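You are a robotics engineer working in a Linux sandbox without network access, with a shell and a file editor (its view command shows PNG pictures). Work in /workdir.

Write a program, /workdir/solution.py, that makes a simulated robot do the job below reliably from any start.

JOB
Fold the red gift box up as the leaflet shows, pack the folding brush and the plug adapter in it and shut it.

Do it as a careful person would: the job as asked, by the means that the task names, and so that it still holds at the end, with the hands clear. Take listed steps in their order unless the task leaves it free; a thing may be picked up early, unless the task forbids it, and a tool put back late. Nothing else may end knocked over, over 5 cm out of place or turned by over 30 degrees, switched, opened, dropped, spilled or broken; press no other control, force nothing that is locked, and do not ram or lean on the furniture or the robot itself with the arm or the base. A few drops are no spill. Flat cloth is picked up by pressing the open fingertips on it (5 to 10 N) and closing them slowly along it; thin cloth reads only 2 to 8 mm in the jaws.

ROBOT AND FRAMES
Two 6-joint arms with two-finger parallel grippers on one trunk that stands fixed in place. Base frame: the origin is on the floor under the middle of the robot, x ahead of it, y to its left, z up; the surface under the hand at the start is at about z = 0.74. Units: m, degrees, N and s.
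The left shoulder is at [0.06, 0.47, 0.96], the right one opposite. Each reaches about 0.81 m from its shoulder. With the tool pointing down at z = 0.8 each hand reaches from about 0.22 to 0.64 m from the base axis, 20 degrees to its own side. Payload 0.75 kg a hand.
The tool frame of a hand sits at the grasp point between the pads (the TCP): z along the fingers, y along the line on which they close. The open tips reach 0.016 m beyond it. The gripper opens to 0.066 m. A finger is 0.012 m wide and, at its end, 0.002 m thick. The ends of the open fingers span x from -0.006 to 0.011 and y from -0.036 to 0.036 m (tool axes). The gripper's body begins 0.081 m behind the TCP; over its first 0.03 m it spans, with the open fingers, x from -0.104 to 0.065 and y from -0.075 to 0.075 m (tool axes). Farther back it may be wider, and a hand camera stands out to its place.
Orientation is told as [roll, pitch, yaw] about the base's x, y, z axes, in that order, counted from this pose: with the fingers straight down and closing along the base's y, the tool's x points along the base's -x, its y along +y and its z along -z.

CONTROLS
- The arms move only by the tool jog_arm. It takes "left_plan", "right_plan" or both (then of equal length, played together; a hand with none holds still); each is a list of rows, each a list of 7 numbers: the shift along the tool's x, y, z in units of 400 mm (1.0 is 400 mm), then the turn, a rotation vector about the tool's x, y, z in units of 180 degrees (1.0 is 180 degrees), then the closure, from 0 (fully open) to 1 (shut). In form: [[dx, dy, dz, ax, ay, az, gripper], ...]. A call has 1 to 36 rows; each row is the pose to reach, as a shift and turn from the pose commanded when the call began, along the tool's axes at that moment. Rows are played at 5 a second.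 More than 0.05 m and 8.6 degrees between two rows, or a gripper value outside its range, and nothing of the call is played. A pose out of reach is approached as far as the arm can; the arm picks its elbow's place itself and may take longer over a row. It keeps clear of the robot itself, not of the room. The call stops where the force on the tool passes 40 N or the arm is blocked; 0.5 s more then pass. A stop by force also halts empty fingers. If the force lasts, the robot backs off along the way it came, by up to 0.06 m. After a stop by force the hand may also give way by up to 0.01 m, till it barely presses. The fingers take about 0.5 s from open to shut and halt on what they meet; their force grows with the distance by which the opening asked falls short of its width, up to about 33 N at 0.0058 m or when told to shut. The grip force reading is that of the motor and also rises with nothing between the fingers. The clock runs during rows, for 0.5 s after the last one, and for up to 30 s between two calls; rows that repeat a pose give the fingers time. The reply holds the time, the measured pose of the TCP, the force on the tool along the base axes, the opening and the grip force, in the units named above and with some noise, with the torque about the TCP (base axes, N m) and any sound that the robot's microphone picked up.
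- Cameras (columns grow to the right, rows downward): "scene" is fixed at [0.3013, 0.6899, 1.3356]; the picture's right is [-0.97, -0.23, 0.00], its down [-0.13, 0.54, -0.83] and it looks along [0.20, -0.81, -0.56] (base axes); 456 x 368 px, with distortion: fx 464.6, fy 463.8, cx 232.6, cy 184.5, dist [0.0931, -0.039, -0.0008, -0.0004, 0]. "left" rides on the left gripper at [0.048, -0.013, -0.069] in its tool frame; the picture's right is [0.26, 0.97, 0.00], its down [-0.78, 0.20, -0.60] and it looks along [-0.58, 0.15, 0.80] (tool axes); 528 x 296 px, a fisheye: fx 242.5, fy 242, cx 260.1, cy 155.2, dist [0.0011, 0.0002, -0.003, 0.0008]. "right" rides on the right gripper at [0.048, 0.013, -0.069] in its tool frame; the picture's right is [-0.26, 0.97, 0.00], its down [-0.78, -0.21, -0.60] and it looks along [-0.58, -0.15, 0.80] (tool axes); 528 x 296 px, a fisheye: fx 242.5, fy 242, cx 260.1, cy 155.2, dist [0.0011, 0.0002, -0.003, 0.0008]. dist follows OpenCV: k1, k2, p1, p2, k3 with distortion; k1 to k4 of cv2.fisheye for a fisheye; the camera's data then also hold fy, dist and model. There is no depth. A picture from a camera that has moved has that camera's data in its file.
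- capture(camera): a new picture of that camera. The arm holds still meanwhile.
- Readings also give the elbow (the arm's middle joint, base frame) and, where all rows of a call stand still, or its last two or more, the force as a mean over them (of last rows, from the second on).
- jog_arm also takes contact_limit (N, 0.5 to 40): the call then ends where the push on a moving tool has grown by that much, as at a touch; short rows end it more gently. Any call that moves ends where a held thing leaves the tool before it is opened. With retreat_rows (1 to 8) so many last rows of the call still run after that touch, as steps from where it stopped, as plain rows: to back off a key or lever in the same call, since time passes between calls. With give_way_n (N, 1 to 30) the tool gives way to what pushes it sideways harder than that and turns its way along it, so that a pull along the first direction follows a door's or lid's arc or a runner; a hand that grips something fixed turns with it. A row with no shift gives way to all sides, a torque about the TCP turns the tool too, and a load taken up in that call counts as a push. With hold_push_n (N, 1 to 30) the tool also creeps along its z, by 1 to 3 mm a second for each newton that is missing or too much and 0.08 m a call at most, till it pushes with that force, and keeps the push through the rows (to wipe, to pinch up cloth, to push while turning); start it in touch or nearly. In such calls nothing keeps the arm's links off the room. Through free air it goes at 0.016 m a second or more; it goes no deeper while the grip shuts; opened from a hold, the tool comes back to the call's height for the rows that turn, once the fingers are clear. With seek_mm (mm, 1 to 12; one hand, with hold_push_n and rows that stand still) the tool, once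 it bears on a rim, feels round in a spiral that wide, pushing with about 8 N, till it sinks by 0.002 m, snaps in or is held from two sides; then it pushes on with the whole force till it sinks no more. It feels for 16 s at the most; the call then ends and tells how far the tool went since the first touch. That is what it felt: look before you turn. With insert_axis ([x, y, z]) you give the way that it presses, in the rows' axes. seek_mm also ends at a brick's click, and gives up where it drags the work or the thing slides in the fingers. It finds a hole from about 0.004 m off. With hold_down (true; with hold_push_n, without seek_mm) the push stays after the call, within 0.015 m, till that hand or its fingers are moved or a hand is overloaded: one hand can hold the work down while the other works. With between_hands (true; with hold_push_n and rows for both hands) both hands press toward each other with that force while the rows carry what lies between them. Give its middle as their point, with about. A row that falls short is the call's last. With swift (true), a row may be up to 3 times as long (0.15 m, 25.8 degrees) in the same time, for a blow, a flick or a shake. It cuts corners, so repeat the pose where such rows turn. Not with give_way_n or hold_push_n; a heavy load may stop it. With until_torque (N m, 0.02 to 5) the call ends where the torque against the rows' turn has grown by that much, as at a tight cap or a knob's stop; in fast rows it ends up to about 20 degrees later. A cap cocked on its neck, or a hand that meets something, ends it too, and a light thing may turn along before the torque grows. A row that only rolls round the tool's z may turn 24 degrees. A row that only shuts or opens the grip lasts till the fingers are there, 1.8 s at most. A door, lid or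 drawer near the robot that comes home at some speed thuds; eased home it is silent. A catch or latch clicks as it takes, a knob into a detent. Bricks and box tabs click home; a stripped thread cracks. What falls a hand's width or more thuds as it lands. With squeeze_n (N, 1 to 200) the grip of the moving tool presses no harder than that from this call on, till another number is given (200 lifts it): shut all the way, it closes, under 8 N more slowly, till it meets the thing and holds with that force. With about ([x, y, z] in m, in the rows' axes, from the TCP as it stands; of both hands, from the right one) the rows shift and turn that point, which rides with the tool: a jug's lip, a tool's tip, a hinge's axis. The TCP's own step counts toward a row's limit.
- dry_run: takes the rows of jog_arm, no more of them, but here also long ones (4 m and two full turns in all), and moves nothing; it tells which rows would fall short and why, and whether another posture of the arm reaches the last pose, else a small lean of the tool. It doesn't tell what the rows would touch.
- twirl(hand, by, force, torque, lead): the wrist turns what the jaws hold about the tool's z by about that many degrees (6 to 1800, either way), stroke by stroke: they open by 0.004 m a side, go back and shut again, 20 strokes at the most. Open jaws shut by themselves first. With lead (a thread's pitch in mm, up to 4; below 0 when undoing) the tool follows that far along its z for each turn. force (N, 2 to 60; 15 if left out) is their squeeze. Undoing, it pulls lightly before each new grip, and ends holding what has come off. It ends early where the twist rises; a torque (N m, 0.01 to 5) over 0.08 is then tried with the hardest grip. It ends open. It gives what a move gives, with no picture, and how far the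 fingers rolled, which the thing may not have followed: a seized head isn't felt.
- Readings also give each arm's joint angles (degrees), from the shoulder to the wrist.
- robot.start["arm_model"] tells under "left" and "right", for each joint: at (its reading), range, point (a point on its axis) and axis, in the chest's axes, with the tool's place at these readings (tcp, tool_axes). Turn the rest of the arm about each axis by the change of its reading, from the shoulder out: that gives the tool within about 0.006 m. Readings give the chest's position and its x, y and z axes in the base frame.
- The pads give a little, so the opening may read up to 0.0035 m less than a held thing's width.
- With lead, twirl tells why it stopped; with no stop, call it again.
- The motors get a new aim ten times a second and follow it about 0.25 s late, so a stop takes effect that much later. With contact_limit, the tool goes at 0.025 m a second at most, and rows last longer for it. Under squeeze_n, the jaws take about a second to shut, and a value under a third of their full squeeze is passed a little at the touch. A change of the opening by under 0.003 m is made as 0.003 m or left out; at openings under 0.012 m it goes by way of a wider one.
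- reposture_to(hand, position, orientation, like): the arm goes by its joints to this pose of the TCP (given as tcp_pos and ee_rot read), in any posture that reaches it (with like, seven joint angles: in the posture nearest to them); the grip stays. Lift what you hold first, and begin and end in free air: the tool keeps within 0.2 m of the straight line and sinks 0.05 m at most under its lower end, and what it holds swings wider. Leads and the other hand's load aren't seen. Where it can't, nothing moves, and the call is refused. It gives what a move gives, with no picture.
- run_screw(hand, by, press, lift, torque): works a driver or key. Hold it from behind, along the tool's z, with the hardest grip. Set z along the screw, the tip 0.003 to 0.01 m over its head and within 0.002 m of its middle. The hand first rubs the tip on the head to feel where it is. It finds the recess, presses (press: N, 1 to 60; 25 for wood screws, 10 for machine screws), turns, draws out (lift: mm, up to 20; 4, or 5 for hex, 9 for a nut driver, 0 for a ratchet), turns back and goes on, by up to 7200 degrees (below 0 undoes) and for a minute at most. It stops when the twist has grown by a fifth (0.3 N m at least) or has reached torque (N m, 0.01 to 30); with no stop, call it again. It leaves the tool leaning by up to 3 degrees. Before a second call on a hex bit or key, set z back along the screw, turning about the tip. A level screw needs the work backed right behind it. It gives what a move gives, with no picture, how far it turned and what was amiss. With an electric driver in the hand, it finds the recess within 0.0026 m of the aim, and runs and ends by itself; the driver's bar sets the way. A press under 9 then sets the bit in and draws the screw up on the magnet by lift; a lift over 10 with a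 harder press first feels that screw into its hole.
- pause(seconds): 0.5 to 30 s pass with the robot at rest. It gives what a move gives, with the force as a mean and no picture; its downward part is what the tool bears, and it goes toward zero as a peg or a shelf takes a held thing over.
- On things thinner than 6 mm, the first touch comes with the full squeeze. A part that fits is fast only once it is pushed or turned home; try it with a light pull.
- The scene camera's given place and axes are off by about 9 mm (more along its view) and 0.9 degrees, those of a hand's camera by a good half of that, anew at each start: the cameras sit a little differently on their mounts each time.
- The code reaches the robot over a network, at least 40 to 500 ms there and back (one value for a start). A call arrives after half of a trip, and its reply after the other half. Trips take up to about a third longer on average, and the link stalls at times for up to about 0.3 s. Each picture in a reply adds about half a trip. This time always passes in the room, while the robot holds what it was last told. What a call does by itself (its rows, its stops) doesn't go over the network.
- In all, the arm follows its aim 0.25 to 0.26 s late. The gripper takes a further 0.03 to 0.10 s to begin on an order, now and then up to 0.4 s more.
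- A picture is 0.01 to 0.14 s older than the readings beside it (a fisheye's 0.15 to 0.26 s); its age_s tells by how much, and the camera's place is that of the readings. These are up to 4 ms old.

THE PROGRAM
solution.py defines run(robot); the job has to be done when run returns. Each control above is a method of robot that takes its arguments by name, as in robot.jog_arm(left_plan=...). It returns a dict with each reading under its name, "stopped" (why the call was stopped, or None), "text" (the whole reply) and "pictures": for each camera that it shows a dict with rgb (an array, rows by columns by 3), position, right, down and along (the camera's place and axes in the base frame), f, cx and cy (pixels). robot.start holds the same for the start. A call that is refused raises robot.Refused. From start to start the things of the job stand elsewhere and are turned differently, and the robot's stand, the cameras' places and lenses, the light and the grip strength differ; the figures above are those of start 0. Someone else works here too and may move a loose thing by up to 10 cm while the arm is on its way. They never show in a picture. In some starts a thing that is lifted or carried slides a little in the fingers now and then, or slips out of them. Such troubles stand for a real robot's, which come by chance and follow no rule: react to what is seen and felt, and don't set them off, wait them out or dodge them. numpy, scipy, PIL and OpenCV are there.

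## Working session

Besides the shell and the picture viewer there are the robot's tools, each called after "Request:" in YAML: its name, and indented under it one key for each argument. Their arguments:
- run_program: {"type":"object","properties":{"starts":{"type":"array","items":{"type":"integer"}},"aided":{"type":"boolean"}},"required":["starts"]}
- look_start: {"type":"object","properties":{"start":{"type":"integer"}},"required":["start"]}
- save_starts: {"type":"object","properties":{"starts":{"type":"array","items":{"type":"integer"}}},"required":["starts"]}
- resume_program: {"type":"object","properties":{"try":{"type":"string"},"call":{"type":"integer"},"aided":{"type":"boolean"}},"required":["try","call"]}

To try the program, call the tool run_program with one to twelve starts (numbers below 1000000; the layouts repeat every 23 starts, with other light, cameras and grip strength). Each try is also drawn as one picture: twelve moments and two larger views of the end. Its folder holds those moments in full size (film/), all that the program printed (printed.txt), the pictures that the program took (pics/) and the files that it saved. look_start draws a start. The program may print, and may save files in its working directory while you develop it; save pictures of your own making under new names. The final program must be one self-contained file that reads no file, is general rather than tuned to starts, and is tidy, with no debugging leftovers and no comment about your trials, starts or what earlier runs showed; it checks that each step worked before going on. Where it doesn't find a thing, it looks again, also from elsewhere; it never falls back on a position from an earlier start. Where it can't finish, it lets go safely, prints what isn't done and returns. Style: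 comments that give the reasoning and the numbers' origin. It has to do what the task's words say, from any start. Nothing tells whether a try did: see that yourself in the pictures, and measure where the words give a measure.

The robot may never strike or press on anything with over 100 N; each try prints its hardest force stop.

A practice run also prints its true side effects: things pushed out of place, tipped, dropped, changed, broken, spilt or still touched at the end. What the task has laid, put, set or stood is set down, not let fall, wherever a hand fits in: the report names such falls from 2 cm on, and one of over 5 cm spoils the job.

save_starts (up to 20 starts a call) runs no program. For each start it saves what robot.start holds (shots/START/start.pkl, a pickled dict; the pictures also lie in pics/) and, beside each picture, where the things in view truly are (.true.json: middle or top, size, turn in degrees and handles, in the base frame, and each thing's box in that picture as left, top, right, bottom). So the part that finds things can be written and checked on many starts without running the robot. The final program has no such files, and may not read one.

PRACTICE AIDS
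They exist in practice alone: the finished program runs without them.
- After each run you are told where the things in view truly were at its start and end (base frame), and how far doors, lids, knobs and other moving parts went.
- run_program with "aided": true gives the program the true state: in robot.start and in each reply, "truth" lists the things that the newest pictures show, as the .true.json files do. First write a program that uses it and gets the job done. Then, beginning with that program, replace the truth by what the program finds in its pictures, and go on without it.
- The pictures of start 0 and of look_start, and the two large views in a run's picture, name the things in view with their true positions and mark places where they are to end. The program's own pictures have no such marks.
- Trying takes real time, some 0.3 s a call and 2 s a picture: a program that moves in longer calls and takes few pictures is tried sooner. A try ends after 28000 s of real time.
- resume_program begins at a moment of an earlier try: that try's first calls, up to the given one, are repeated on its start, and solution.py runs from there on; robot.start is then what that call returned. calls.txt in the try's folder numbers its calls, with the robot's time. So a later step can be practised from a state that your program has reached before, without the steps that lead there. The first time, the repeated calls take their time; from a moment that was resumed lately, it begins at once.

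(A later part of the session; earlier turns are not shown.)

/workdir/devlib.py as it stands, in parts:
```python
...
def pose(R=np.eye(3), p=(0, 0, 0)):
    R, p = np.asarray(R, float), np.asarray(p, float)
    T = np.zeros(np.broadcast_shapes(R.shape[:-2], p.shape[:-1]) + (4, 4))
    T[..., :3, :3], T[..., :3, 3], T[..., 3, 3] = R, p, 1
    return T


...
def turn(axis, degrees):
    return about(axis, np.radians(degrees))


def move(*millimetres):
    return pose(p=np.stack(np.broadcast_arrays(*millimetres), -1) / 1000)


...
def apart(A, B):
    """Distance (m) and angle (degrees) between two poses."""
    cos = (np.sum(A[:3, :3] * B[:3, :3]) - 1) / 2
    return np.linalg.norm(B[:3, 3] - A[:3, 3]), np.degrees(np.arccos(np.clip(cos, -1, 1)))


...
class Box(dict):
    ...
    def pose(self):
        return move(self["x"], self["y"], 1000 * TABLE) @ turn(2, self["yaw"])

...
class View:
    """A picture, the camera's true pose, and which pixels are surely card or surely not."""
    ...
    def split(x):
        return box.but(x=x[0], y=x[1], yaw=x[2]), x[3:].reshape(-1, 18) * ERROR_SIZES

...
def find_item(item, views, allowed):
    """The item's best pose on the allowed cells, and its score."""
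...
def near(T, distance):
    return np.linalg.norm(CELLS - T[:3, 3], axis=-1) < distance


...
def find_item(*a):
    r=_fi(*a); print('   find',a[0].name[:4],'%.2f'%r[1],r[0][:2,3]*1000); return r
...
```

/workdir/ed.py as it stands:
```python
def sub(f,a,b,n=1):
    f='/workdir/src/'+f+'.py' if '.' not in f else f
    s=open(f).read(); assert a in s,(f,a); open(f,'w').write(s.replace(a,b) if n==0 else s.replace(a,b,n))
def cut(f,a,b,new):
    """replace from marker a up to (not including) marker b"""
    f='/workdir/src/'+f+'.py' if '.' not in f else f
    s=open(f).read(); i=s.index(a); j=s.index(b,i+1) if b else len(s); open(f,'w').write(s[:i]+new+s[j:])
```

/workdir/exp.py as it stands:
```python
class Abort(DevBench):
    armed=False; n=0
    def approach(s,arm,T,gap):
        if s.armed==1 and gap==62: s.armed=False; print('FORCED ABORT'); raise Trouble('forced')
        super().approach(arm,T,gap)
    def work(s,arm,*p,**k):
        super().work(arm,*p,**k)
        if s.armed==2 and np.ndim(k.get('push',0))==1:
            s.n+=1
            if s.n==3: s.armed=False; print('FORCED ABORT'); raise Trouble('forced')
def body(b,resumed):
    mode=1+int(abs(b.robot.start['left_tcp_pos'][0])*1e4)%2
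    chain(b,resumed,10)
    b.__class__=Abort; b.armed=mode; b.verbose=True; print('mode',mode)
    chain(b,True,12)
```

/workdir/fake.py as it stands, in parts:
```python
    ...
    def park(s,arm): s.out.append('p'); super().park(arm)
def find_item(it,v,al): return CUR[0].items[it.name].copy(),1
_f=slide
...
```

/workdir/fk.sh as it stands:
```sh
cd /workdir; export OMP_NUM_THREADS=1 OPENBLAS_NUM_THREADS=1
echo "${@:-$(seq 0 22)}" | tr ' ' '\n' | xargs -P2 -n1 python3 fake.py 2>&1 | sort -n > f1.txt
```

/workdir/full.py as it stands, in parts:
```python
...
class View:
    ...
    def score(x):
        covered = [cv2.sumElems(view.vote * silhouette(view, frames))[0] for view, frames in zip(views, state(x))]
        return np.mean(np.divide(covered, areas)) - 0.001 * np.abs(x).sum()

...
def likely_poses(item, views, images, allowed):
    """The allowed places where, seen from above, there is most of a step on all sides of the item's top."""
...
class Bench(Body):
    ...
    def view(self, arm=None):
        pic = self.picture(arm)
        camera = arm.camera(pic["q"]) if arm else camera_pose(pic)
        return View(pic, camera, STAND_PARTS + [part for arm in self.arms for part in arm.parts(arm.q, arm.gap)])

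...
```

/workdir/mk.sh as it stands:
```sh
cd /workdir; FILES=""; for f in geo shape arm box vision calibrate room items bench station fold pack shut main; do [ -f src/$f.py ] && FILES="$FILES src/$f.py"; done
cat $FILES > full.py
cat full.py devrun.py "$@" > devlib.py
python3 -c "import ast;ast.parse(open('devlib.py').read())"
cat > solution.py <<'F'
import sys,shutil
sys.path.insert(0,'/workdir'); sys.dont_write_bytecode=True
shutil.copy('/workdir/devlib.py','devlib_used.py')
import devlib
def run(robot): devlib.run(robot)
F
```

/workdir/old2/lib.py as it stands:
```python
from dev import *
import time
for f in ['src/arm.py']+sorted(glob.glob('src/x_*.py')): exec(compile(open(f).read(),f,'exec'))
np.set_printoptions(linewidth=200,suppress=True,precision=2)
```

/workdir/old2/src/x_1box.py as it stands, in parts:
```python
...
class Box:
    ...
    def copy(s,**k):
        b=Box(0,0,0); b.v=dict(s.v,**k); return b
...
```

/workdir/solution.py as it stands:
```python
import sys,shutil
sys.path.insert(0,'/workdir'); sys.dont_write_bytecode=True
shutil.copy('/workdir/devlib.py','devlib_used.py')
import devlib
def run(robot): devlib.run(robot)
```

```bash
cd /workdir; sed -n '49,140p' src/pack.py; sed -n '1,127p' src/items.py; python - <<'E'
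import pickle,sys,cv2,numpy as np
L=pickle.load(open('runs/121_start316/log.pkl','rb'))
ims=[]
for e in L:
    if 636<=e['call']<=722 and e['pic'].get('arm')=='right':
        t=[t for t in e['truth'] if t['name']=='plug adapter']
        im=e['pic']['rgb'][...,::-1].copy(); cv2.putText(im,str(e['call'])+' '+(str(t[0]['centre'])+str(t[0]['yaw']) if t else ''),(3,16),0,.55,(0,255,255),2); ims.append(cv2.resize(im,(422,237)))
print(len(ims)); ims=ims[:12]
while len(ims)%3: ims.append(ims[0]*0)
cv2.imwrite('seq.png',np.vstack([np.hstack(ims[i:i+3]) for i in range(0,len(ims),3)]))
E
```

```text
def near(T, distance):
    return np.linalg.norm(CELLS - T[:3, 3], axis=-1) < distance


def lies_well(bench, name):
    """Whether an item is in the box and in nothing's way: the brush has to leave the adapter its room."""
    if name not in bench.boxed:
        return False
    points = item_points(KINDS[name][0], bench.boxed[name])[:, :2]
    leaves_room = ADAPTER.name in bench.boxed or points[:, 1].min() > 0.008
    return np.all((points > FLOOR[0]) & (points < FLOOR[1])) and leaves_room


def packed(bench, name):
    """One that has fallen into the box is taken up and set down anew, unless that fails time and again."""
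    return lies_well(bench, name) and (name in bench.laid or bench.failures > 3)


def unbox(bench, item):
    """From now on the box stays where it is, and an item in it is treated like one on the table."""
    if item.name in bench.boxed:
        bench.items[item.name] = bench.box.pose @ bench.boxed.pop(item.name)


def locate(bench, item):
    """Find an item, from close by where it last was and then all over the table. Gives it as it lies."""
    unbox(bench, item)
    last, found, views = bench.items.get(item.name), None, []
    if last is not None:
        for arm in sorted(bench.arms, key=lambda arm: np.linalg.norm(last[:3, 3] - arm.shoulder)):
            bench.aim_camera(arm, last[:3, 3], distance=250, slope=22)
            views.append(bench.view(arm))
            if found := bench.note_item(item, views, near(last, 0.15)):
                break
    for x in (580, 430, 290, 650):
        found = found or bench.note_item(item, bench.sweep(x))
    if not found:
        raise Trouble(f"the {item.name} was not found")
    T = inv(bench.box.pose) @ bench.items[item.name]
    if np.all(np.abs(T[:2, 3]) < mm(88, 62)):
        bench.boxed[item.name] = move(0, 0, CARD) @ T
        del bench.items[item.name]
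    return found


def close_in(bench, arm, item, G, gap):
    """Bring the hand down to an item, after a last look from just above it. Gives the item's pose."""
    T = bench.items[item.name]
    bench.clear_for(arm, down_onto(T @ G), gap)
    bench.reach(arm, down_onto(T @ G)[0], 66)
    arm.busy = True
    seen, score = find_item(item, [bench.view(arm)], near(T, 0.13))
    seen = min(seen, seen @ turn(2, 180), key=lambda S: apart(S, T)[1])
    seen[2, 3] = T[2, 3]
    # From so close an item may be hard to make out; if search after search finds it there, that counts for more.
    if apart(seen, T)[0] < 0.014 and apart(seen, T)[1] < 15:
        T = seen if score > item.least else T
    elif score > item.least or bench.failures < 3:
        raise Trouble(f"the {item.name} is not where it was")
    bench.go(arm, *down_onto(T @ G), gap=gap, hold=1)
    return T


def take(bench, arm, item, G, gap, askew):
    """Grip an item. `askew` is by how much (mm) it may be wider in the fingers than it is."""
    bench.items[item.name] = close_in(bench, arm, item, G, gap)
    if not -5 < bench.grip(arm, arm.goal, 25) - item.size[1] < askew:
        raise Trouble(f"the {item.name} was not gripped by its sides")
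    arm.load = inv(G) @ move(0, 0, item.size[2] / 2), np.array([item.reach, item.size[1] / 2, item.size[2] / 2])
    bench.laid.discard(item.name)
    return bench.items.pop(item.name)


def carry(bench, arm, item, G, origin, goal, move_there, play):
    """Bring the held item to `goal` and open by `play`; if the way fails with it still in the hand, put it back."""
    try:
        move_there()
    except Trouble:
        goal = arm.now @ inv(G)
        goal[2, 3] = TABLE
        if arm.gap > item.size[1] - 6:
            goal = origin
            bench.reach(arm, down_onto(goal @ G)[0])
            bench.go(arm, goal @ G, hold=1)
        else:
            bench.fallen.add(item.name)
        raise
    finally:
        bench.items[item.name], arm.load = goal, None
    bench.release(arm, min(arm.gap + play, 66))




# ---------------------------------------------------------- seeing the items
# An item's frame stands on the table under the middle of its body, x along it. It is found by
# its colour and by probes: pairs of places on either side of an edge, of which the inner one
# must be lighter or greener (sign 1), darker (-1) or just different (0).

GLARE = np.log(255)               # brightness of an overexposed patch, which hides edges
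CONTRAST = 0.15                   # a step that counts as a clear edge
Item = namedtuple("Item", "name size reach quarters channel coloured probes least")


def tealness(view):
    return np.maximum(greenness(view) - 0.2, 0)


def paleness(view):
    """The weakest colour's share of the strongest: over 0.75 on white in any cast, under 0.5 on card and brush."""
    return (view.rgb.min(2) + 10) / (view.rgb.max(2) + 10)


def face_probes(middle, u, v, sign, share=0.8):
    """Probes (place, way out, face's normal, sign) round a face with half sides u and v."""
    normal = unit(np.cross(u, v))
    return [(middle + k * a + t * b, k * unit(a), normal, sign)
            for a, b in ((u, v), (v, u)) for k in (1, -1)
            for t in np.linspace(-share, share, 2 + int(np.linalg.norm(b) / 8))]


def probe_table(*groups):
    """The probes' columns, and which of them belong to each group."""
    numbers = np.repeat(range(len(groups)), [len(group) for group in groups])
    return [np.array(column, float) for column in zip(*sum(groups, []))] + [np.eye(len(groups))[numbers]]


def adapter(size, prongs, printed):
    """Its top is lighter than all around it. Its prongs and two lines of print tell which way it lies."""
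    u, v, w = np.diag(size) / 2
    faces = (u, v), (v, -u), (-u, -v), (-v, u)
    groups = [face_probes(2 * w, u, v, 1),
              [probe for out, along in faces for probe in face_probes(out + w, along, w, 0, 0.6)],
              [(w + x * X + k * (prongs + 2 * j * Y), k * j * Y, Z, 0)
               for x, k, j in product((29, 33, 37), (-1, 1), (-1, 1))],
              [(2 * w + (7 * k, y, 0), 1.5 * k * X, Z, -2) for y in range(-12, 13, 3) for k in (-1, 1)]]
    return Item("plug adapter", size, 41, range(4), brightness, lambda view: paleness(view) > 0.6,
                probe_table(*groups[:3 + printed]), 0.52)


# Sizes in mm from the pictures; `reach` is along x, prongs included; `quarters` are the turns to
# tell apart; `least` is a score between what the item gets and what other things do.
ADAPTER = adapter((45.5, 37.5, 22), 9 * Y, True)
BRUSH = Item("folding brush", (96, 41, 20), 48, range(1), tealness, lambda view: tealness(view) > 0.1,
             probe_table(face_probes(20 * Z, 47.5 * X, 19.5 * Y, 1, 0.6)), 0.38)
ITEMS = BRUSH, ADAPTER
# How each lies at first, and how else after a fall: upside down, which hardly changes the brush, or on a side.
KINDS = {BRUSH.name: [BRUSH],
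         ADAPTER.name: [ADAPTER, adapter((45.5, 37.5, 22), 9 * Y, False), adapter((45.5, 22, 37.5), 9 * Z, False)]}


def item_points(item, T):
    """Points on the item's top."""
    back, half = -item.size[0] / 2, item.size[1] / 2
    corners = np.array([(back, -half), (item.reach, -half), (item.reach, half), (back, half)])
    return apply(T, face(corners) + (item.size[2] - CARD / 2) / 1000 * Z)


def nearness(view, points):
    """A picture counts by how large things appear in it."""
    return (0.3 / np.linalg.norm(points - view.camera[:3, 3], axis=-1)) ** 2


def item_scores(item, views, images, T, width):
    """How well the item fits at each pose (0 to 1), with probes that reach `width` mm to either side."""
    place, way, normal, sign, groups = item.probes
    inner, outer = (apply(T, (place + k * width * way) / 1000) for k in (-1, 1))
    total, weights = 0, 0
    for view, image in zip(views, images):
        inside, outside = view.at(image, inner), view.at(image, outer)
        step = np.tanh(np.where(sign, sign * (inside - outside), np.abs(inside - outside)) / CONTRAST)
        facing = np.maximum(unit(apply(inv(T), view.camera[:3, 3])) @ normal.T, 0)
        weight = np.isfinite(step) * facing * nearness(view, T[:, None, :3, 3])
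        weight[np.minimum(inside, outside) > GLARE] *= 0.3
        total, weights = total + np.nan_to_num(weight * step), weights + weight
    # Every group of probes has to fit, so they are joined by their geometric mean.
    return np.exp(np.log(np.maximum(total @ groups / ((weights + 0.05) @ groups), 0.02)).mean(1))


def likely_poses(item, views, images, allowed):
    """The allowed places where, seen from above, there is most of a step on all sides of the item's top."""
    rows, columns = np.nonzero(allowed)
    tops = np.float32([view.at(image, CELLS + item.size[2] / 1000 * Z) for view, image in zip(views, images)])
    near = np.float32([nearness(view, CELLS[rows, columns]) for view in views])
    slopes = np.stack(np.gradient(tops, axis=(1, 2)), -1)
    best, yaws = np.zeros(CELLS.shape[:2], np.float32), np.zeros(CELLS.shape[:2])
    for yaw in range(0, 180, 15):
        R, sides = turn(2, yaw)[:2, :2], []
        for axis in (0, 1):
            steps = np.tanh(2 * slopes @ np.float32(R[:, axis]) / CONTRAST)
            for k in (1, -1):
                places = [k * R[:, axis] * item.size[axis] + t * R[:, 1 - axis] * item.size[1 - axis]
                          for t in (-0.6, 0, 0.6)]
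                side = np.mean([np.roll(steps, -np.round(p / 2000 / CELL).astype(int), (1, 2))[:, rows, columns]
                                for p in places], 0)
                sides.append(-k * np.nansum(near * side, 0) / (np.sum(near * np.isfinite(side), 0) + 0.3))
        score = np.mean(sides, 0) + np.min(sides, 0)
        better = score > best[rows, columns]
        best[rows[better], columns[better]], yaws[rows[better], columns[better]] = score[better], yaw
    peaks = np.nonzero((best == cv2.dilate(best, np.ones((9, 9)))) & (best > 0))
    return (pose(p=CELLS[peaks]) @ turn(2, yaws[peaks]))[np.argsort(-best[peaks])[:5]]


def find_item(item, views, allowed):
    """The item's best pose on the allowed cells, and its score."""
    images, colours = ([np.float32(measure(view)) for view in views] for measure in (item.channel, item.coloured))
    x, y, yaw = np.array(list(product(range(-2, 3), repeat=3))).T
    found = [(0, np.eye(4))]
    for T, quarter in product(likely_poses(item, views, images, allowed), item.quarters):
        T = T @ turn(2, 90 * quarter)
        for shift, angle, width in ((3, 10, 3), (1.5, 4, 2.5), (0.7, 1.5, 2)):
            tried = T @ move(shift * x, shift * y, 0) @ turn(2, angle * yaw)
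            scores = item_scores(item, views, images, tried, width)
            T = tried[scores.argmax()]
        top = apply(T, np.c_[x * item.size[0] / 6, y * item.size[1] / 6, 0 * x + item.size[2]][None, ::5] / 1000)
        shares = np.array([view.at(colour, top) for view, colour in zip(views, colours)])
        found.append((scores.max() * min(1.5 * np.nansum(shares) / (np.isfinite(shares).sum() + 1), 1), T))
    score, T = max(found, key=lambda pair: pair[0])
    return T, score
13
```

View /workdir/seq.png

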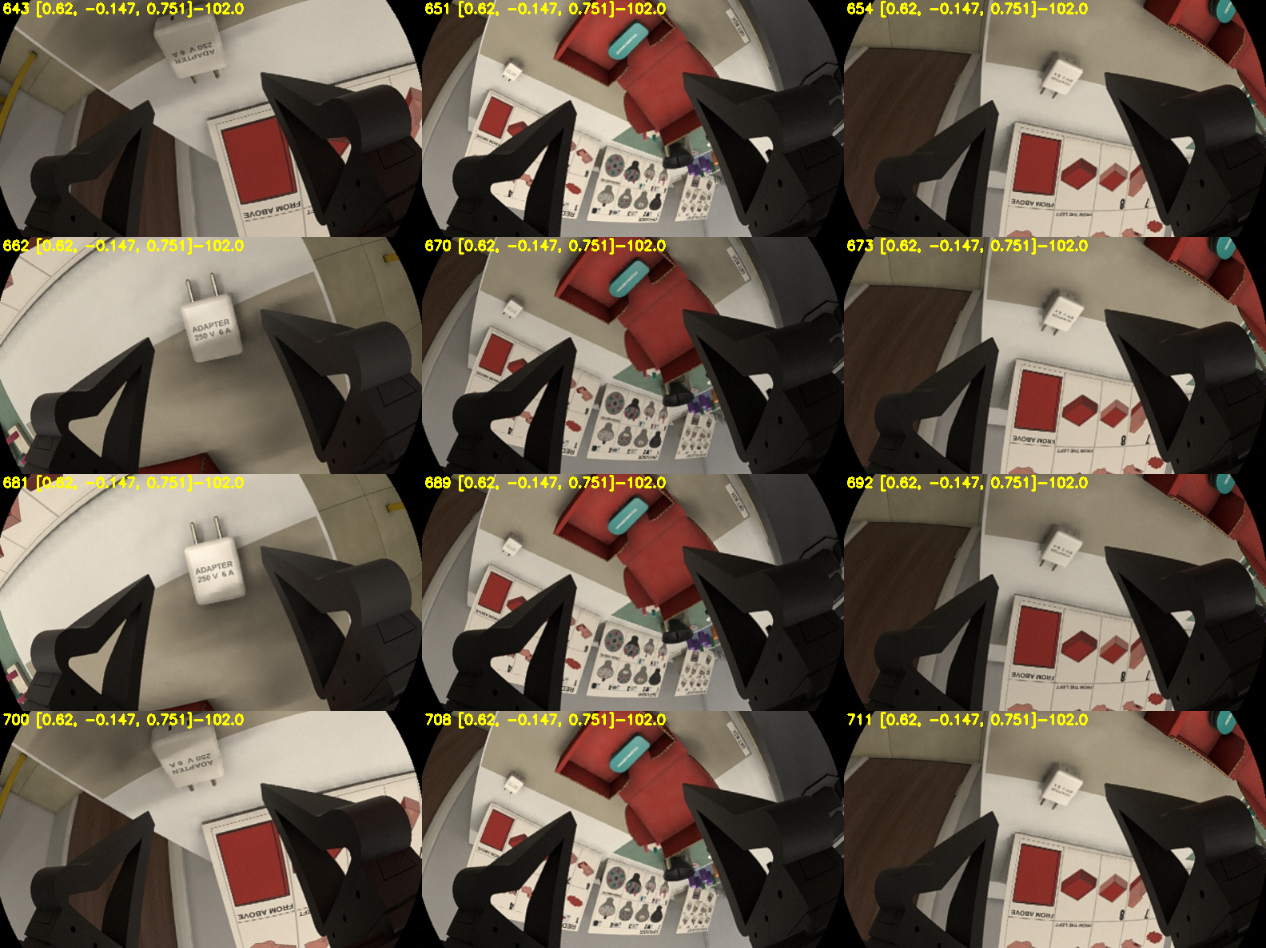

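```bash
cd /workdir; sed -n '/^class View/,/^def /p' src/vision.py | head -50; cat > t_cl0.py <<'E'
# gather close looks from aided logs
from lib import *
out=[]
for f in sorted(glob.glob('runs/*/log.pkl'),key=lambda f:int(f.split('/')[1].split('_')[0])):
    if int(f.split('/')[1].split('_')[0])<85: continue
    try: L=pickle.load(open(f,'rb'))
    except Exception: continue
    for e in L:
        if not e['pic'].get('arm') or not e['box'] or e['box'].get('back',0)<20 or e['box'].get('lid',0)>10: continue
        for t in e['truth']:
            if t['name'] in KINDS and np.linalg.norm(e['camera'][:3,3]-t['centre'])<.19 and e['pic']['gap']>60 and np.linalg.norm((e['camera']@move(0,0,110))[:3,3]-t['centre'])<.12:
                out.append((f.split('/')[1],e,t))
pickle.dump(out,open('v/close.pkl','wb')); print(len(out),len({o[0] for o in out}))
E
python t_cl0.py
```

```text
class View:
    """A picture, the camera's true pose, and which pixels are surely card or surely not."""

    def __init__(self, pic, camera, robot_parts=()):
        self.pic, self.camera = pic, camera
        self.rgb = cv2.GaussianBlur(pic["rgb"].astype(np.float32), (0, 0), 0.7)
        self.size = np.array(self.rgb.shape[1::-1])
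        self.red = self.rgb[..., 0] - self.rgb[..., 1:].max(2)
        self.open = 1.0 - cv2.dilate(self.hull(robot_parts), np.ones((15, 15)))
        if pic["model"] == "fisheye":         # its picture ends in a circle
            rows, columns = np.indices(self.open.shape)
            self.open[np.hypot(columns - pic["cx"], rows - pic["cy"]) > 1.05 * pic["f"]] = 0
        # Card has 0.5 to 0.6 of this share, lit or in shadow; wood and a warmly lit mat stay under 0.27.
        share = self.red / (self.rgb[..., 0] + 25)
        light = self.rgb[..., 1:].mean(2)
        clear = (share < 0.23) & (light > 0.25 * np.percentile(light, 92))
        self.vote = (self.open * (1.0 * (share > 0.33) - clear)).astype(np.float32)

    def fill(self, polygons, zoom=1):
        mask = np.zeros(self.size[::-1] * zoom, np.uint8)
        for polygon in polygons:
            corners = ((np.clip(polygon, -900, 1500) + 0.5) * zoom - 0.5) * 16
            cv2.fillPoly(mask, [corners.round().astype(np.int32)], 1, shift=4)
        return mask

    def hull(self, bodies):
        """The pixels that convex bodies cover, each given by points of the room."""
        bodies = [apply(inv(self.camera), points) for points in bodies]
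        return self.fill([cv2.convexHull(project(self.pic, p[p[:, 2] > 0.01]).astype(np.float32))[:, 0]
                          for p in bodies if (p[:, 2] > 0.01).any()])

    def pixels(self, points):
        """Where points of the room appear, and whether that is within the picture and not behind the robot."""
        points = apply(inv(self.camera), points)
        uv = project(self.pic, points)
        within = (points[..., 2] > 0.01) & (uv > 2).all(-1) & (uv < self.size - 3).all(-1)
        column, row = np.moveaxis(np.clip(uv, 0, self.size - 1).astype(int), -1, 0)
        return uv, within & (self.open[row, column] > 0)

    def at(self, image, points):
        """An image's values at a table of points of the room; NaN where they aren't seen."""
        uv, seen = self.pixels(points)
        return np.where(seen, sample(image, uv), np.nan)


def panel_frames(box, camera):
204 51
```

```bash
cd /workdir; cat > t_cl1.py <<'E'
from lib import *
import lib
D=pickle.load(open('v/close.pkl','rb')); rng=np.random.default_rng(0)
_lp=likely_poses
def local(item,v,T):
    lib.likely_poses=lambda *a:[T]
    try: return find_item(item._replace(quarters=range(1)),[v],None)
    finally: lib.likely_poses=_lp
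R=[]
for run,e,t in D[int(sys.argv[1])::2]:
    item=KINDS[t['name']][0]; v=View(e['pic'],e['camera']); v.open=np.unpackbits(e['open'])[:v.open.size].reshape(v.open.shape).astype(float)
    c=np.array(t['centre']); c[2]=TABLE
    T=pose(p=c)@turn(2,t['yaw'])
    if item is ADAPTER: T=max((T@turn(2,90*k) for k in range(4)),key=lambda S:local(item,v,S)[1]) if len(sys.argv)>2 else T
    T=move(*rng.normal(0,2,2),0)@T
    seen,s=find_item(item,[v],near(T,.13)); seen=min(seen,seen@turn(2,180),key=lambda S:apart(S,T)[1]); d,a=apart(seen,T)
    L,sl=local(item,v,T); dl,al=apart(L,T)
    neg=[]
    for k in range(3):
        r,h=rng.uniform(25,100),rng.uniform(0,7); N=move(r*np.cos(h),r*np.sin(h),0)@T@turn(2,rng.uniform(-30,30)); P,sn=local(item,v,N); neg.append((sn,apart(P,T)[0]*1000,r))
    R.append((run,e['call'],item.name[:4],s,d*1000,a,sl,dl*1000,al,neg))
pickle.dump(R,open('v/cl%s.pkl'%sys.argv[1],'wb'))
E
export OMP_NUM_THREADS=1 OPENBLAS_NUM_THREADS=1; python t_cl1.py 0 & python t_cl1.py 1; wait; python - <<'E'
import pickle,numpy as np
R=pickle.load(open('/workdir/v/cl0.pkl','rb'))+pickle.load(open('/workdir/v/cl1.pkl','rb'))
for n in ('fold','plug'):
    Q=[r for r in R if r[2]==n]; bad=[r for r in Q if r[4]>14 or r[5]>15]
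    print(n,len(Q),'alarms',len(bad),'local pct',np.percentile([r[6] for r in Q],[0,2,5,10,50]).round(2))
    for r in bad: print('   ',r[0],r[1],'glob %.2f %.0fmm %.0fdeg | loc %.2f %.0fmm %.0fdeg'%r[3:9])
    N=np.array([x for r in Q for x in r[9] if x[1]>12]); print(' neg pct',np.percentile(N[:,0],[50,90,97,99,100]).round(2), sorted(N.round(2).tolist())[-5:])
E
```

```text
fold 107 alarms 4 local pct [0.   0.5  0.62 0.69 0.86]
    121_start305 728 glob 0.33 12mm 16deg | loc 0.82 4mm 0deg
    103_start22 663 glob 0.89 22mm 2deg | loc 0.60 13mm 3deg
    106_start8 677 glob 0.35 11mm 18deg | loc 0.90 5mm 0deg
    106_start8 701 glob 0.00 884mm 48deg | loc 0.00 884mm 48deg
 neg pct [0.   0.22 0.42 0.49 0.63] [[0.49, 42.98, 37.09], [0.49, 54.01, 50.86], [0.52, 36.19, 33.01], [0.57, 46.12, 43.27], [0.63, 28.12, 26.51]]
plug 97 alarms 97 local pct [0.   0.13 0.18 0.2  0.3 ]
    086_start3 607 glob 0.79 10mm 90deg | loc 0.27 7mm 20deg
    086_start1 564 glob 0.66 11mm 89deg | loc 0.21 2mm 8deg
    086_start0 828 glob 0.77 6mm 90deg | loc 0.33 6mm 3deg
    086_start0 852 glob 0.76 8mm 88deg | loc 0.32 8mm 11deg
    086_start0 880 glob 0.68 9mm 88deg | loc 0.22 10mm 17deg
    086_start0 908 glob 0.72 7mm 89deg | loc 0.28 5mm 1deg
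    086_start0 932 glob 0.71 9mm 89deg | loc 0.22 6mm 6deg
    088_start12 738 glob 0.66 8mm 88deg | loc 0.29 9mm 5deg
    089_start5 719 glob 0.73 8mm 88deg | loc 0.31 8mm 21deg
    089_start6 675 glob 0.72 9mm 87deg | loc 0.31 13mm 18deg
    089_start4 741 glob 0.80 7mm 89deg | loc 0.27 9mm 23deg
    094_start18 727 glob 0.76 11mm 88deg | loc 0.29 10mm 3deg
    094_start17 655 glob 0.66 13mm 90deg | loc 0.29 5mm 10deg
    094_start15 687 glob 0.44 30mm 2deg | loc 0.39 13mm 16deg
    094_start15 714 glob 0.42 105mm 28deg | loc 0.45 7mm 4deg
    094_start14 675 glob 0.66 7mm 88deg | loc 0.19 6mm 31deg
    099_start0 751 glob 0.78 10mm 90deg | loc 0.34 10mm 4deg
    099_start22 737 glob 0.77 20mm 88deg | loc 0.16 7mm 6deg
    099_start19 713 glob 0.63 12mm 89deg | loc 0.20 9mm 8deg
    099_start19 737 glob 0.74 9mm 90deg | loc 0.31 9mm 1deg
    099_start21 669 glob 0.57 5mm 77deg | loc 0.30 10mm 11deg
    099_start16 690 glob 0.68 10mm 84deg | loc 0.27 7mm 31deg
    099_start16 951 glob 0.90 17mm 88deg | loc 0.44 13mm 7deg
    103_start22 712 glob 0.67 15mm 89deg | loc 0.32 5mm 21deg
    104_start22 734 glob 0.76 19mm 87deg | loc 0.17 7mm 31deg
    105_start22 751 glob 0.77 20mm 87deg | loc 0.14 5mm 6deg
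    106_start1 677 glob 0.67 11mm 89deg | loc 0.37 9mm 3deg
    106_start39 680 glob 0.80 11mm 88deg | loc 0.38 11mm 3deg
    106_start26 698 glob 0.70 4mm 90deg | loc 0.23 4mm 8deg
    106_start2 636 glob 0.79 9mm 89deg | loc 0.31 12mm 5deg
    107_start30 689 glob 0.74 2mm 90deg | loc 0.27 6mm 11deg
    107_start28 730 glob 0.76 7mm 89deg | loc 0.38 9mm 10deg
    107_start32 688 glob 0.72 8mm 88deg | loc 0.28 6mm 13deg
    107_start37 715 glob 0.63 10mm 89deg | loc 0.27 9mm 26deg
    107_start27 738 glob 0.73 10mm 88deg | loc 0.40 7mm 6deg
    107_start34 700 glob 0.73 10mm 90deg | loc 0.34 9mm 1deg
    107_start36 660 glob 0.67 11mm 87deg | loc 0.30 13mm 23deg
    107_start35 731 glob 0.73 14mm 88deg | loc 0.27 8mm 5deg
    118_start9655 666 glob 0.78 10mm 89deg | loc 0.34 12mm 8deg
    121_start300 707 glob 0.71 9mm 88deg | loc 0.35 8mm 4deg
    121_start303 718 glob 0.80 11mm 89deg | loc 0.43 7mm 7deg
    121_start317 699 glob 0.54 8mm 78deg | loc 0.00 919mm 131deg
    121_start301 695 glob 0.79 15mm 89deg | loc 0.31 14mm 10deg
    121_start309 700 glob 0.74 7mm 88deg | loc 0.30 11mm 2deg
    121_start316 662 glob 0.49 9mm 48deg | loc 0.19 6mm 9deg
    121_start316 700 glob 0.55 113mm 2deg | loc 0.34 3mm 19deg
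    086_start1 576 glob 0.72 9mm 89deg | loc 0.31 8mm 17deg
    086_start0 840 glob 0.78 7mm 90deg | loc 0.38 8mm 1deg
    086_start0 868 glob 0.73 7mm 89deg | loc 0.21 7mm 3deg
    086_start0 892 glob 0.69 9mm 89deg | loc 0.31 12mm 2deg
    086_start0 920 glob 0.72 7mm 89deg | loc 0.24 3mm 1deg
    086_start0 944 glob 0.72 8mm 90deg | loc 0.29 10mm 9deg
    088_start10 725 glob 0.67 5mm 88deg | loc 0.44 7mm 3deg
    089_start9 774 glob 0.68 6mm 90deg | loc 0.34 6mm 5deg
    089_start11 706 glob 0.68 12mm 88deg | loc 0.28 8mm 1deg
    089_start4 753 glob 0.75 13mm 90deg | loc 0.41 11mm 11deg
    089_start7 689 glob 0.76 2mm 89deg | loc 0.33 6mm 16deg
    094_start17 643 glob 0.69 13mm 88deg | loc 0.35 6mm 6deg
    094_start17 667 glob 0.74 14mm 90deg | loc 0.30 9mm 6deg
    094_start15 702 glob 0.40 104mm 29deg | loc 0.31 6mm 20deg
    094_start15 726 glob 0.71 9mm 89deg | loc 0.35 5mm 24deg
    094_start13 731 glob 0.75 9mm 90deg | loc 0.30 6mm 6deg
    094_start14 687 glob 0.75 6mm 90deg | loc 0.20 7mm 9deg
    099_start0 771 glob 0.62 11mm 89deg | loc 0.28 7mm 3deg
    099_start22 749 glob 0.83 18mm 89deg | loc 0.29 14mm 9deg
    099_start19 725 glob 0.60 11mm 89deg | loc 0.27 8mm 5deg
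    099_start21 693 glob 0.76 6mm 86deg | loc 0.33 8mm 11deg
    099_start20 759 glob 0.72 17mm 90deg | loc 0.29 7mm 9deg
    103_start22 700 glob 0.76 20mm 90deg | loc 0.18 6mm 31deg
    104_start22 746 glob 0.69 18mm 89deg | loc 0.30 8mm 31deg
    104_start22 770 glob 0.43 15mm 83deg | loc 0.18 8mm 24deg
    105_start22 763 glob 0.84 18mm 90deg | loc 0.29 10mm 20deg
    105_start22 786 glob 0.36 17mm 88deg | loc 0.28 7mm 11deg
    106_start1 667 glob 0.78 10mm 89deg | loc 0.25 9mm 23deg
    106_start1 691 glob 0.76 10mm 90deg | loc 0.38 8mm 27deg
    106_start26 686 glob 0.74 10mm 90deg | loc 0.39 8mm 25deg
    106_start26 710 glob 0.81 4mm 90deg | loc 0.30 8mm 15deg
    106_start33 707 glob 0.63 5mm 90deg | loc 0.39 9mm 5deg
    106_start8 766 glob 0.78 8mm 89deg | loc 0.30 10mm 28deg
    107_start30 677 glob 0.30 130mm 36deg | loc 0.37 5mm 7deg
    107_start29 651 glob 0.64 8mm 86deg | loc 0.31 10mm 9deg
    107_start37 727 glob 0.76 11mm 90deg | loc 0.32 5mm 4deg
    107_start27 726 glob 0.71 9mm 88deg | loc 0.28 4mm 2deg
    107_start23 740 glob 0.80 7mm 90deg | loc 0.40 4mm 15deg
    107_start35 719 glob 0.71 15mm 89deg | loc 0.23 13mm 3deg
    116_start2308 728 glob 0.72 9mm 90deg | loc 0.34 8mm 16deg
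    118_start9655 678 glob 0.81 10mm 90deg | loc 0.22 10mm 3deg
    121_start300 694 glob 0.69 6mm 88deg | loc 0.47 10mm 5deg
    121_start311 717 glob 0.65 11mm 88deg | loc 0.32 10mm 3deg
    121_start303 706 glob 0.72 5mm 88deg | loc 0.24 10mm 21deg
    121_start317 687 glob 0.79 7mm 89deg | loc 0.36 6mm 24deg
    121_start317 711 glob 0.76 7mm 87deg | loc 0.25 12mm 7deg
    121_start309 682 glob 0.64 6mm 88deg | loc 0.40 7mm 2deg
    121_start316 643 glob 0.61 16mm 67deg | loc 0.45 7mm 4deg
    121_start316 681 glob 0.22 73mm 40deg | loc 0.00 976mm 102deg
    121_start316 719 glob 0.25 78mm 6deg | loc 0.25 10mm 1deg
    121_start305 777 glob 0.73 6mm 88deg | loc 0.32 11mm 17deg
 neg pct [0.14 0.31 0.37 0.41 0.49] [[0.4, 40.97, 54.6], [0.41, 37.62, 44.37], [0.43, 56.71, 50.82], [0.47, 89.81, 88.62], [0.49, 81.46, 78.15]]
```

```bash
cd /workdir; sed -i "s/    if item is ADAPTER: T=max.*/    if item is ADAPTER: T=max((T@turn(2,k) for k in (90,-90)),key=lambda S:local(item,v,S)[1])/" t_cl1.py; export OMP_NUM_THREADS=1 OPENBLAS_NUM_THREADS=1; python t_cl1.py 0 & python t_cl1.py 1; wait; cat > t_cl2.py <<'E'
import pickle,numpy as np
R=pickle.load(open('/workdir/v/cl0.pkl','rb'))+pickle.load(open('/workdir/v/cl1.pkl','rb'))
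for n in ('plug',):
    Q=[r for r in R if r[2]==n]; bad=[r for r in Q if r[4]>22 or r[5]>15]
    print(n,len(Q),'alarms',len(bad),'local pct',np.percentile([r[6] for r in Q],[0,2,5,10,50]).round(2))
    for r in bad[:16]: print('   ',r[0],r[1],'glob %.2f %.0fmm %.0fdeg | loc %.2f %.0fmm %.0fdeg'%r[3:9])
    N=np.array([x for r in Q for x in r[9] if x[1]>20]); print(' neg pct',np.percentile(N[:,0],[50,90,97,99,100]).round(2), sorted(N.round(2).tolist())[-5:])
E
python t_cl2.py
```

```text
plug 97 alarms 9 local pct [0.   0.25 0.27 0.37 0.68]
    094_start15 687 glob 0.44 30mm 88deg | loc 0.64 5mm 3deg
    094_start15 714 glob 0.42 105mm 62deg | loc 0.48 8mm 3deg
    121_start316 662 glob 0.49 9mm 42deg | loc 0.25 5mm 3deg
    121_start316 700 glob 0.55 113mm 89deg | loc 0.60 7mm 1deg
    094_start15 702 glob 0.40 104mm 60deg | loc 0.27 10mm 10deg
    107_start30 677 glob 0.30 130mm 54deg | loc 0.56 3mm 3deg
    121_start316 643 glob 0.61 16mm 23deg | loc 0.51 13mm 10deg
    121_start316 681 glob 0.22 73mm 50deg | loc 0.00 976mm 12deg
    121_start316 719 glob 0.25 78mm 84deg | loc 0.25 8mm 3deg
 neg pct [0.15 0.32 0.39 0.44 0.49] [[0.44, 22.91, 30.53], [0.44, 35.8, 33.92], [0.44, 36.94, 39.3], [0.45, 39.51, 33.78], [0.49, 28.09, 38.16]]
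```

```bash
cd /workdir; python - <<'E'
from ed import *
sub('items','''def find_item(item, views, allowed):
    """The item's best pose on the allowed cells, and its score."""''','''def find_item(item, views, allowed, *expected):
    """The item's best pose, on the allowed cells or about where it is expected, and its score."""''')
sub('items','product(likely_poses(item, views, images, allowed), item.quarters)','product([*likely_poses(item, views, images, allowed), *expected], item.quarters)')
sub('pack','find_item(item, [bench.view(arm)], near(T, 0.13))','find_item(item, [bench.view(arm)], near(T, 0.13), T)')
sub('fake.py','def find_item(it,v,al):','def find_item(it,v,al,*e):')
E
echo 'def body(b,resumed): chain(b,resumed,12)' > exp.py; sh mk.sh exp.py; awk 'length>120' full.py; sh fk.sh 3 17; cut -c1-200 f1.txt; cp full.py solution.py; cp full.py final_v3.py; python -m pyflakes solution.py 2>&1 | head; diff final_v2.py solution.py | grep -c '^[<>]'; sed -n '/^def at_wing/,/^def press_lid/p' solution.py
```

```text
3 15s shifts 5 rows 3840 |rpaR(415,-110,-10)pR|osipRR|feaRpRRp(310,-10,-10)L|cfrRp|rinRp|pta|rpaL(325,-50,-20)L|rbapL|pit~f574,133~LR|cliLp|tli(367,35,51)(385,70,80)L|pliL
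17 13s shifts 4 rows 4031 |rpapLppL|osipLL|feaLRpLp(340,-30,20)R|cfr(400,-30,20)RpLOW35/-3|rinRp|pta|rpaL(400,-30,0)L|rbapL|pit~f588,171~LR|cliLp|tli(385,70,80)L|pliL
python3.13: No module named pyflakes
71
def at_wing(box, side, soft, back, lid, out, up=0, gap=64):
    """One fingertip `up` mm off the place where it pushes the lid; the other on a wing's back, `out` mm off upright.

    A stiff lid is pushed by its flap: that force slants down, so the box hardly slides. A lid with a
    soft crease would buckle under it, and is pushed on its own back, by a hand that leans clear of the flap.
    """
    box, across = box.but(back=back, lid=lid), (86 + out - 47.5) / 1000
    if soft:
        upper, along, lean = on_lid(box, side * 47.5, 97, up + 2), 78, np.interp(back + lid, (90, 145), (-0.35, 0.26))
    else:
        upper, along, lean = on_flap(box, side * 47.5, 8, up), 88, 0.26
    toward = unit((on_lid(box, 0, along, -37.5) - upper) * (0, 1, 1))
    lower = upper + side * across * X + toward * np.sqrt((gap / 1000) ** 2 - across ** 2)
    return two_tips(upper, lower, np.array([-0.97 * side, lean, -0.8]), -side)


def at_back(box, lid, up=0, gap=60):
    """One fingertip keeps the lid from rising past that angle; the other backs the box against the tucking."""
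    upper = on_lid(box.but(back=90, lid=lid), -35, 53)
    behind = 0.0665 - upper[1]
    lower = upper + (0, behind, -np.sqrt((gap / 1000) ** 2 - behind ** 2))
    ahead = 0.94 * np.cross(unit(lower - upper), X) + 0.34 * X
    return move(0, up / 2, up) @ two_tips(upper, lower, ahead, -1) @ move(0, 0, -1.5)


def at_flap(box, lid, flap, over, reach, off=0, gap=62):
    """One fingertip on the flap's back and the other `over` mm above the lid."""
    box = box.but(back=90, lid=lid, flap=flap)
    lower, frame = on_flap(box, 20, reach, off), box.frames()["lid"]
    rise = np.clip((apply(inv(frame), lower)[2] * 1000 + over) / gap, -1, 1)
    upper = lower - gap / 1000 * (rise * frame[:3, 2] + np.sqrt(1 - rise ** 2) * frame[:3, 1])
    ahead = 0.88 * np.cross(unit(upper - lower), X) - 0.47 * X
    return move(0, 0, 2.8) @ two_tips(upper, lower, ahead, 1)


# Back wall, lid and the wings' play: the wings are pressed in before they reach the sides,
# and let go once they are between them.
WINGS_IN = [(60, 27, 22), (70, 35, 22), (70, 35, 0), (78, 45, 0), (86, 54, 0), (89, 60, 0), (90, 63, 5), (90, 63, 22)]
SOFT_IN = [(60, 38, 22), (70, 42, 22), (70, 42, 0), (78, 48, 0), (86, 54, 0), (89, 56, 0), (90, 59, 7), (90, 63, 22)]
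# Lid, flap, the upper finger's height and the lower one's place: the flap is bent well
# under, so that its edge passes behind the front wall as the lid comes down.
FLAP_IN = [(60, 70, 15, 33), (60, 95, 5, 33), (60, 117, 2, 33), (63, 117, 0, 33), (66, 114, 0, 33), (71, 106, 0, 28)]
DRIFT = 18                        # mm by which the lid may draw the box along as it is brought over


def tuck_lid(bench, _):
    """Both hands bring the lid over with its wings pressed in; then one holds it and one tucks the flap."""
    box, soft = bench.box, bench.lid_bend > 42
    wings_in = box["back"] > 72 and box["lid"] > 42
    keys = [(box["back"] - 10, box["lid"], 22), (box["back"], box["lid"], 22), *(SOFT_IN if soft else WINGS_IN)]
    keys = keys[-1:] if wings_in else keys
    # If the flap's edge has landed on the front wall, the lid is already lower than the keys begin.
    low, bent = np.clip(box["back"] + box["lid"] - 90, 60, 70), min(box["flap"], 88)
    flap_keys = [(low, bent, np.interp(bent, (55, 70), (25, 12)), 33)]
    flap_keys += [(max(lid, low), flap, *rest) for lid, flap, *rest in FLAP_IN if flap > bent]

    def cup(side, keys, up=0):
        return np.array([at_wing(box, side, soft, *key, up) for key in keys])

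    def course(side, ending):
        """A hand's whole way; the end of it also for a box that the lid has drawn along."""
        ending = np.array([*cup(side, keys[-1:], 25), *ending])
        return np.array([*cup(side, keys), *ending, *move(0, -DRIFT * (not wings_in), 0) @ ending[::-1]])

    tucking = [at_flap(box, *flap_keys[0], off=5), *(at_flap(box, *key) for key in flap_keys)]
    backing = [at_back(box, low + 2, 30), at_back(box, low + 2), at_back(box, 86)]
    tucker = bench.station([Way(None, course(1, tucking), 64, slice(0))], [Way(None, course(-1, backing), 64)])[0]
    backer = bench.other(tucker)
    if not wings_in:
        bench.approach(tucker, cup(1, keys)[0], 64)
        bench.approach(backer, cup(-1, keys)[0], 64)
        bench.expect(back=90, lid=63, **dict.fromkeys(WINGS, 90))
        bench.lid_bend = 63
        for k in range(len(keys) - 1):
            bench.together([(arm, arm.ik(bench.box.pose @ cup(side, steps(keys[k:k + 2], 7))), None, 0.0)
                            for side, arm in ((1, tucker), (-1, backer))], hold=1)
        bench.work(backer, *cup(-1, keys[-1:], 25))
    bench.approach(backer, backing[0], 60)
    bench.expect(back=90, lid=low + 3)
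    if not wings_in:
        bench.glance(backer, shift=DRIFT / 2.5)
    bench.work(backer, backing[1], step=0.005, hold=1)
    if not wings_in:
        bench.work(tucker, *cup(1, keys[-1:], 25))
    bench.approach(tucker, tucking[0], 62)
    bench.expect(lid=84, flap=92)
    inward = bench.box.pose[:3, 1]
    for start, end in zip(flap_keys, flap_keys[1:]):
        push = 2 * inward * (end[1] > 80) - 3 * Z * (end[2] < 1)
        bench.work(tucker, *(at_flap(box, *key) for key in steps([start, end], 5)), push=push, hold=1)
    # The flap's edge is only 10 mm down yet: the lid would spring up with the finger that leaves it.
    bench.work(backer, at_back(box, 73), step=0.003, push=2, hold=1)
    away = pose(p=0.01 * (Z - inward)) @ tucker.goal
    bench.go(tucker, away, move(0, 0, 25) @ away, step=0.005)
    bench.leave(tucker)
    bench.work(backer, *(at_back(box, lid) for lid in np.linspace(75, 86, 6)), push=3, hold=3)
    bench.leave(backer, bench.box.pose @ at_back(box, 86, 45))


def press_lid(bench, _):
```

```bash
cd /workdir; python - <<'E'
from ed import *
sub('shut','''# Back wall, lid and the wings' play: the wings are pressed in before they reach the sides,
# and let go once they are between them.
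''','''# Back wall, lid and the wings' play, for a stiff and for a soft lid: the wings are pressed in
# before they reach the sides, and let go once they are between them.
''')
sub('shut','''DRIFT = 18                        # mm by which the lid may draw the box along as it is brought over
''','''DRIFT = 18                        # mm by which the lid may draw the box along as it is brought over
SOFTENED = 42                     # bent farther than this, the lid's crease gives before the back wall's does
''')
sub('shut','bench.lid_bend > 42','bench.lid_bend > SOFTENED')
sub('shut','''        bench.lid_bend = 63
''','''        bench.lid_bend = keys[-1][1]
''')
E
sh mk.sh exp.py; awk 'length>120' full.py; sh fk.sh 5; cut -c1-200 f1.txt; cp full.py solution.py; cp full.py final_v3.py; rm -rf src_v3; cp -r src src_v3; grep -n -i -E 'start [0-9]|trial|run [0-9]|pickle|open\(|debug|TODO' solution.py | head
```

```text
5 14s shifts 5 rows 3969 |rpapLppL|osiLpL|feaLpLR(370,-90,30)R|cfr(400,-90,20)Rp|rinRp|pta|rpaL(400,-90,-0)L|rba(370,30,0)L|pitDRAG654,142~~f569,111~LR|cliLp|tli(385,70,80)L|pliL
1617:        while todo := [name for name in names if not done(name)]:
1620:                raise Trouble(f"it did not work with: {', '.join(todo)}".replace("_", " "))
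1622:                step(self, todo)
1627:            self.failures += not any(map(done, todo))
2505:    todo = stages(bench)
2508:        while todo:
2509:            bench.persist(*todo[0][1:])
2510:            todo.pop(0)
2514:        print(f"Giving up: {trouble}. Not done: {'; '.join(stage[0] for stage in todo)}.")
```

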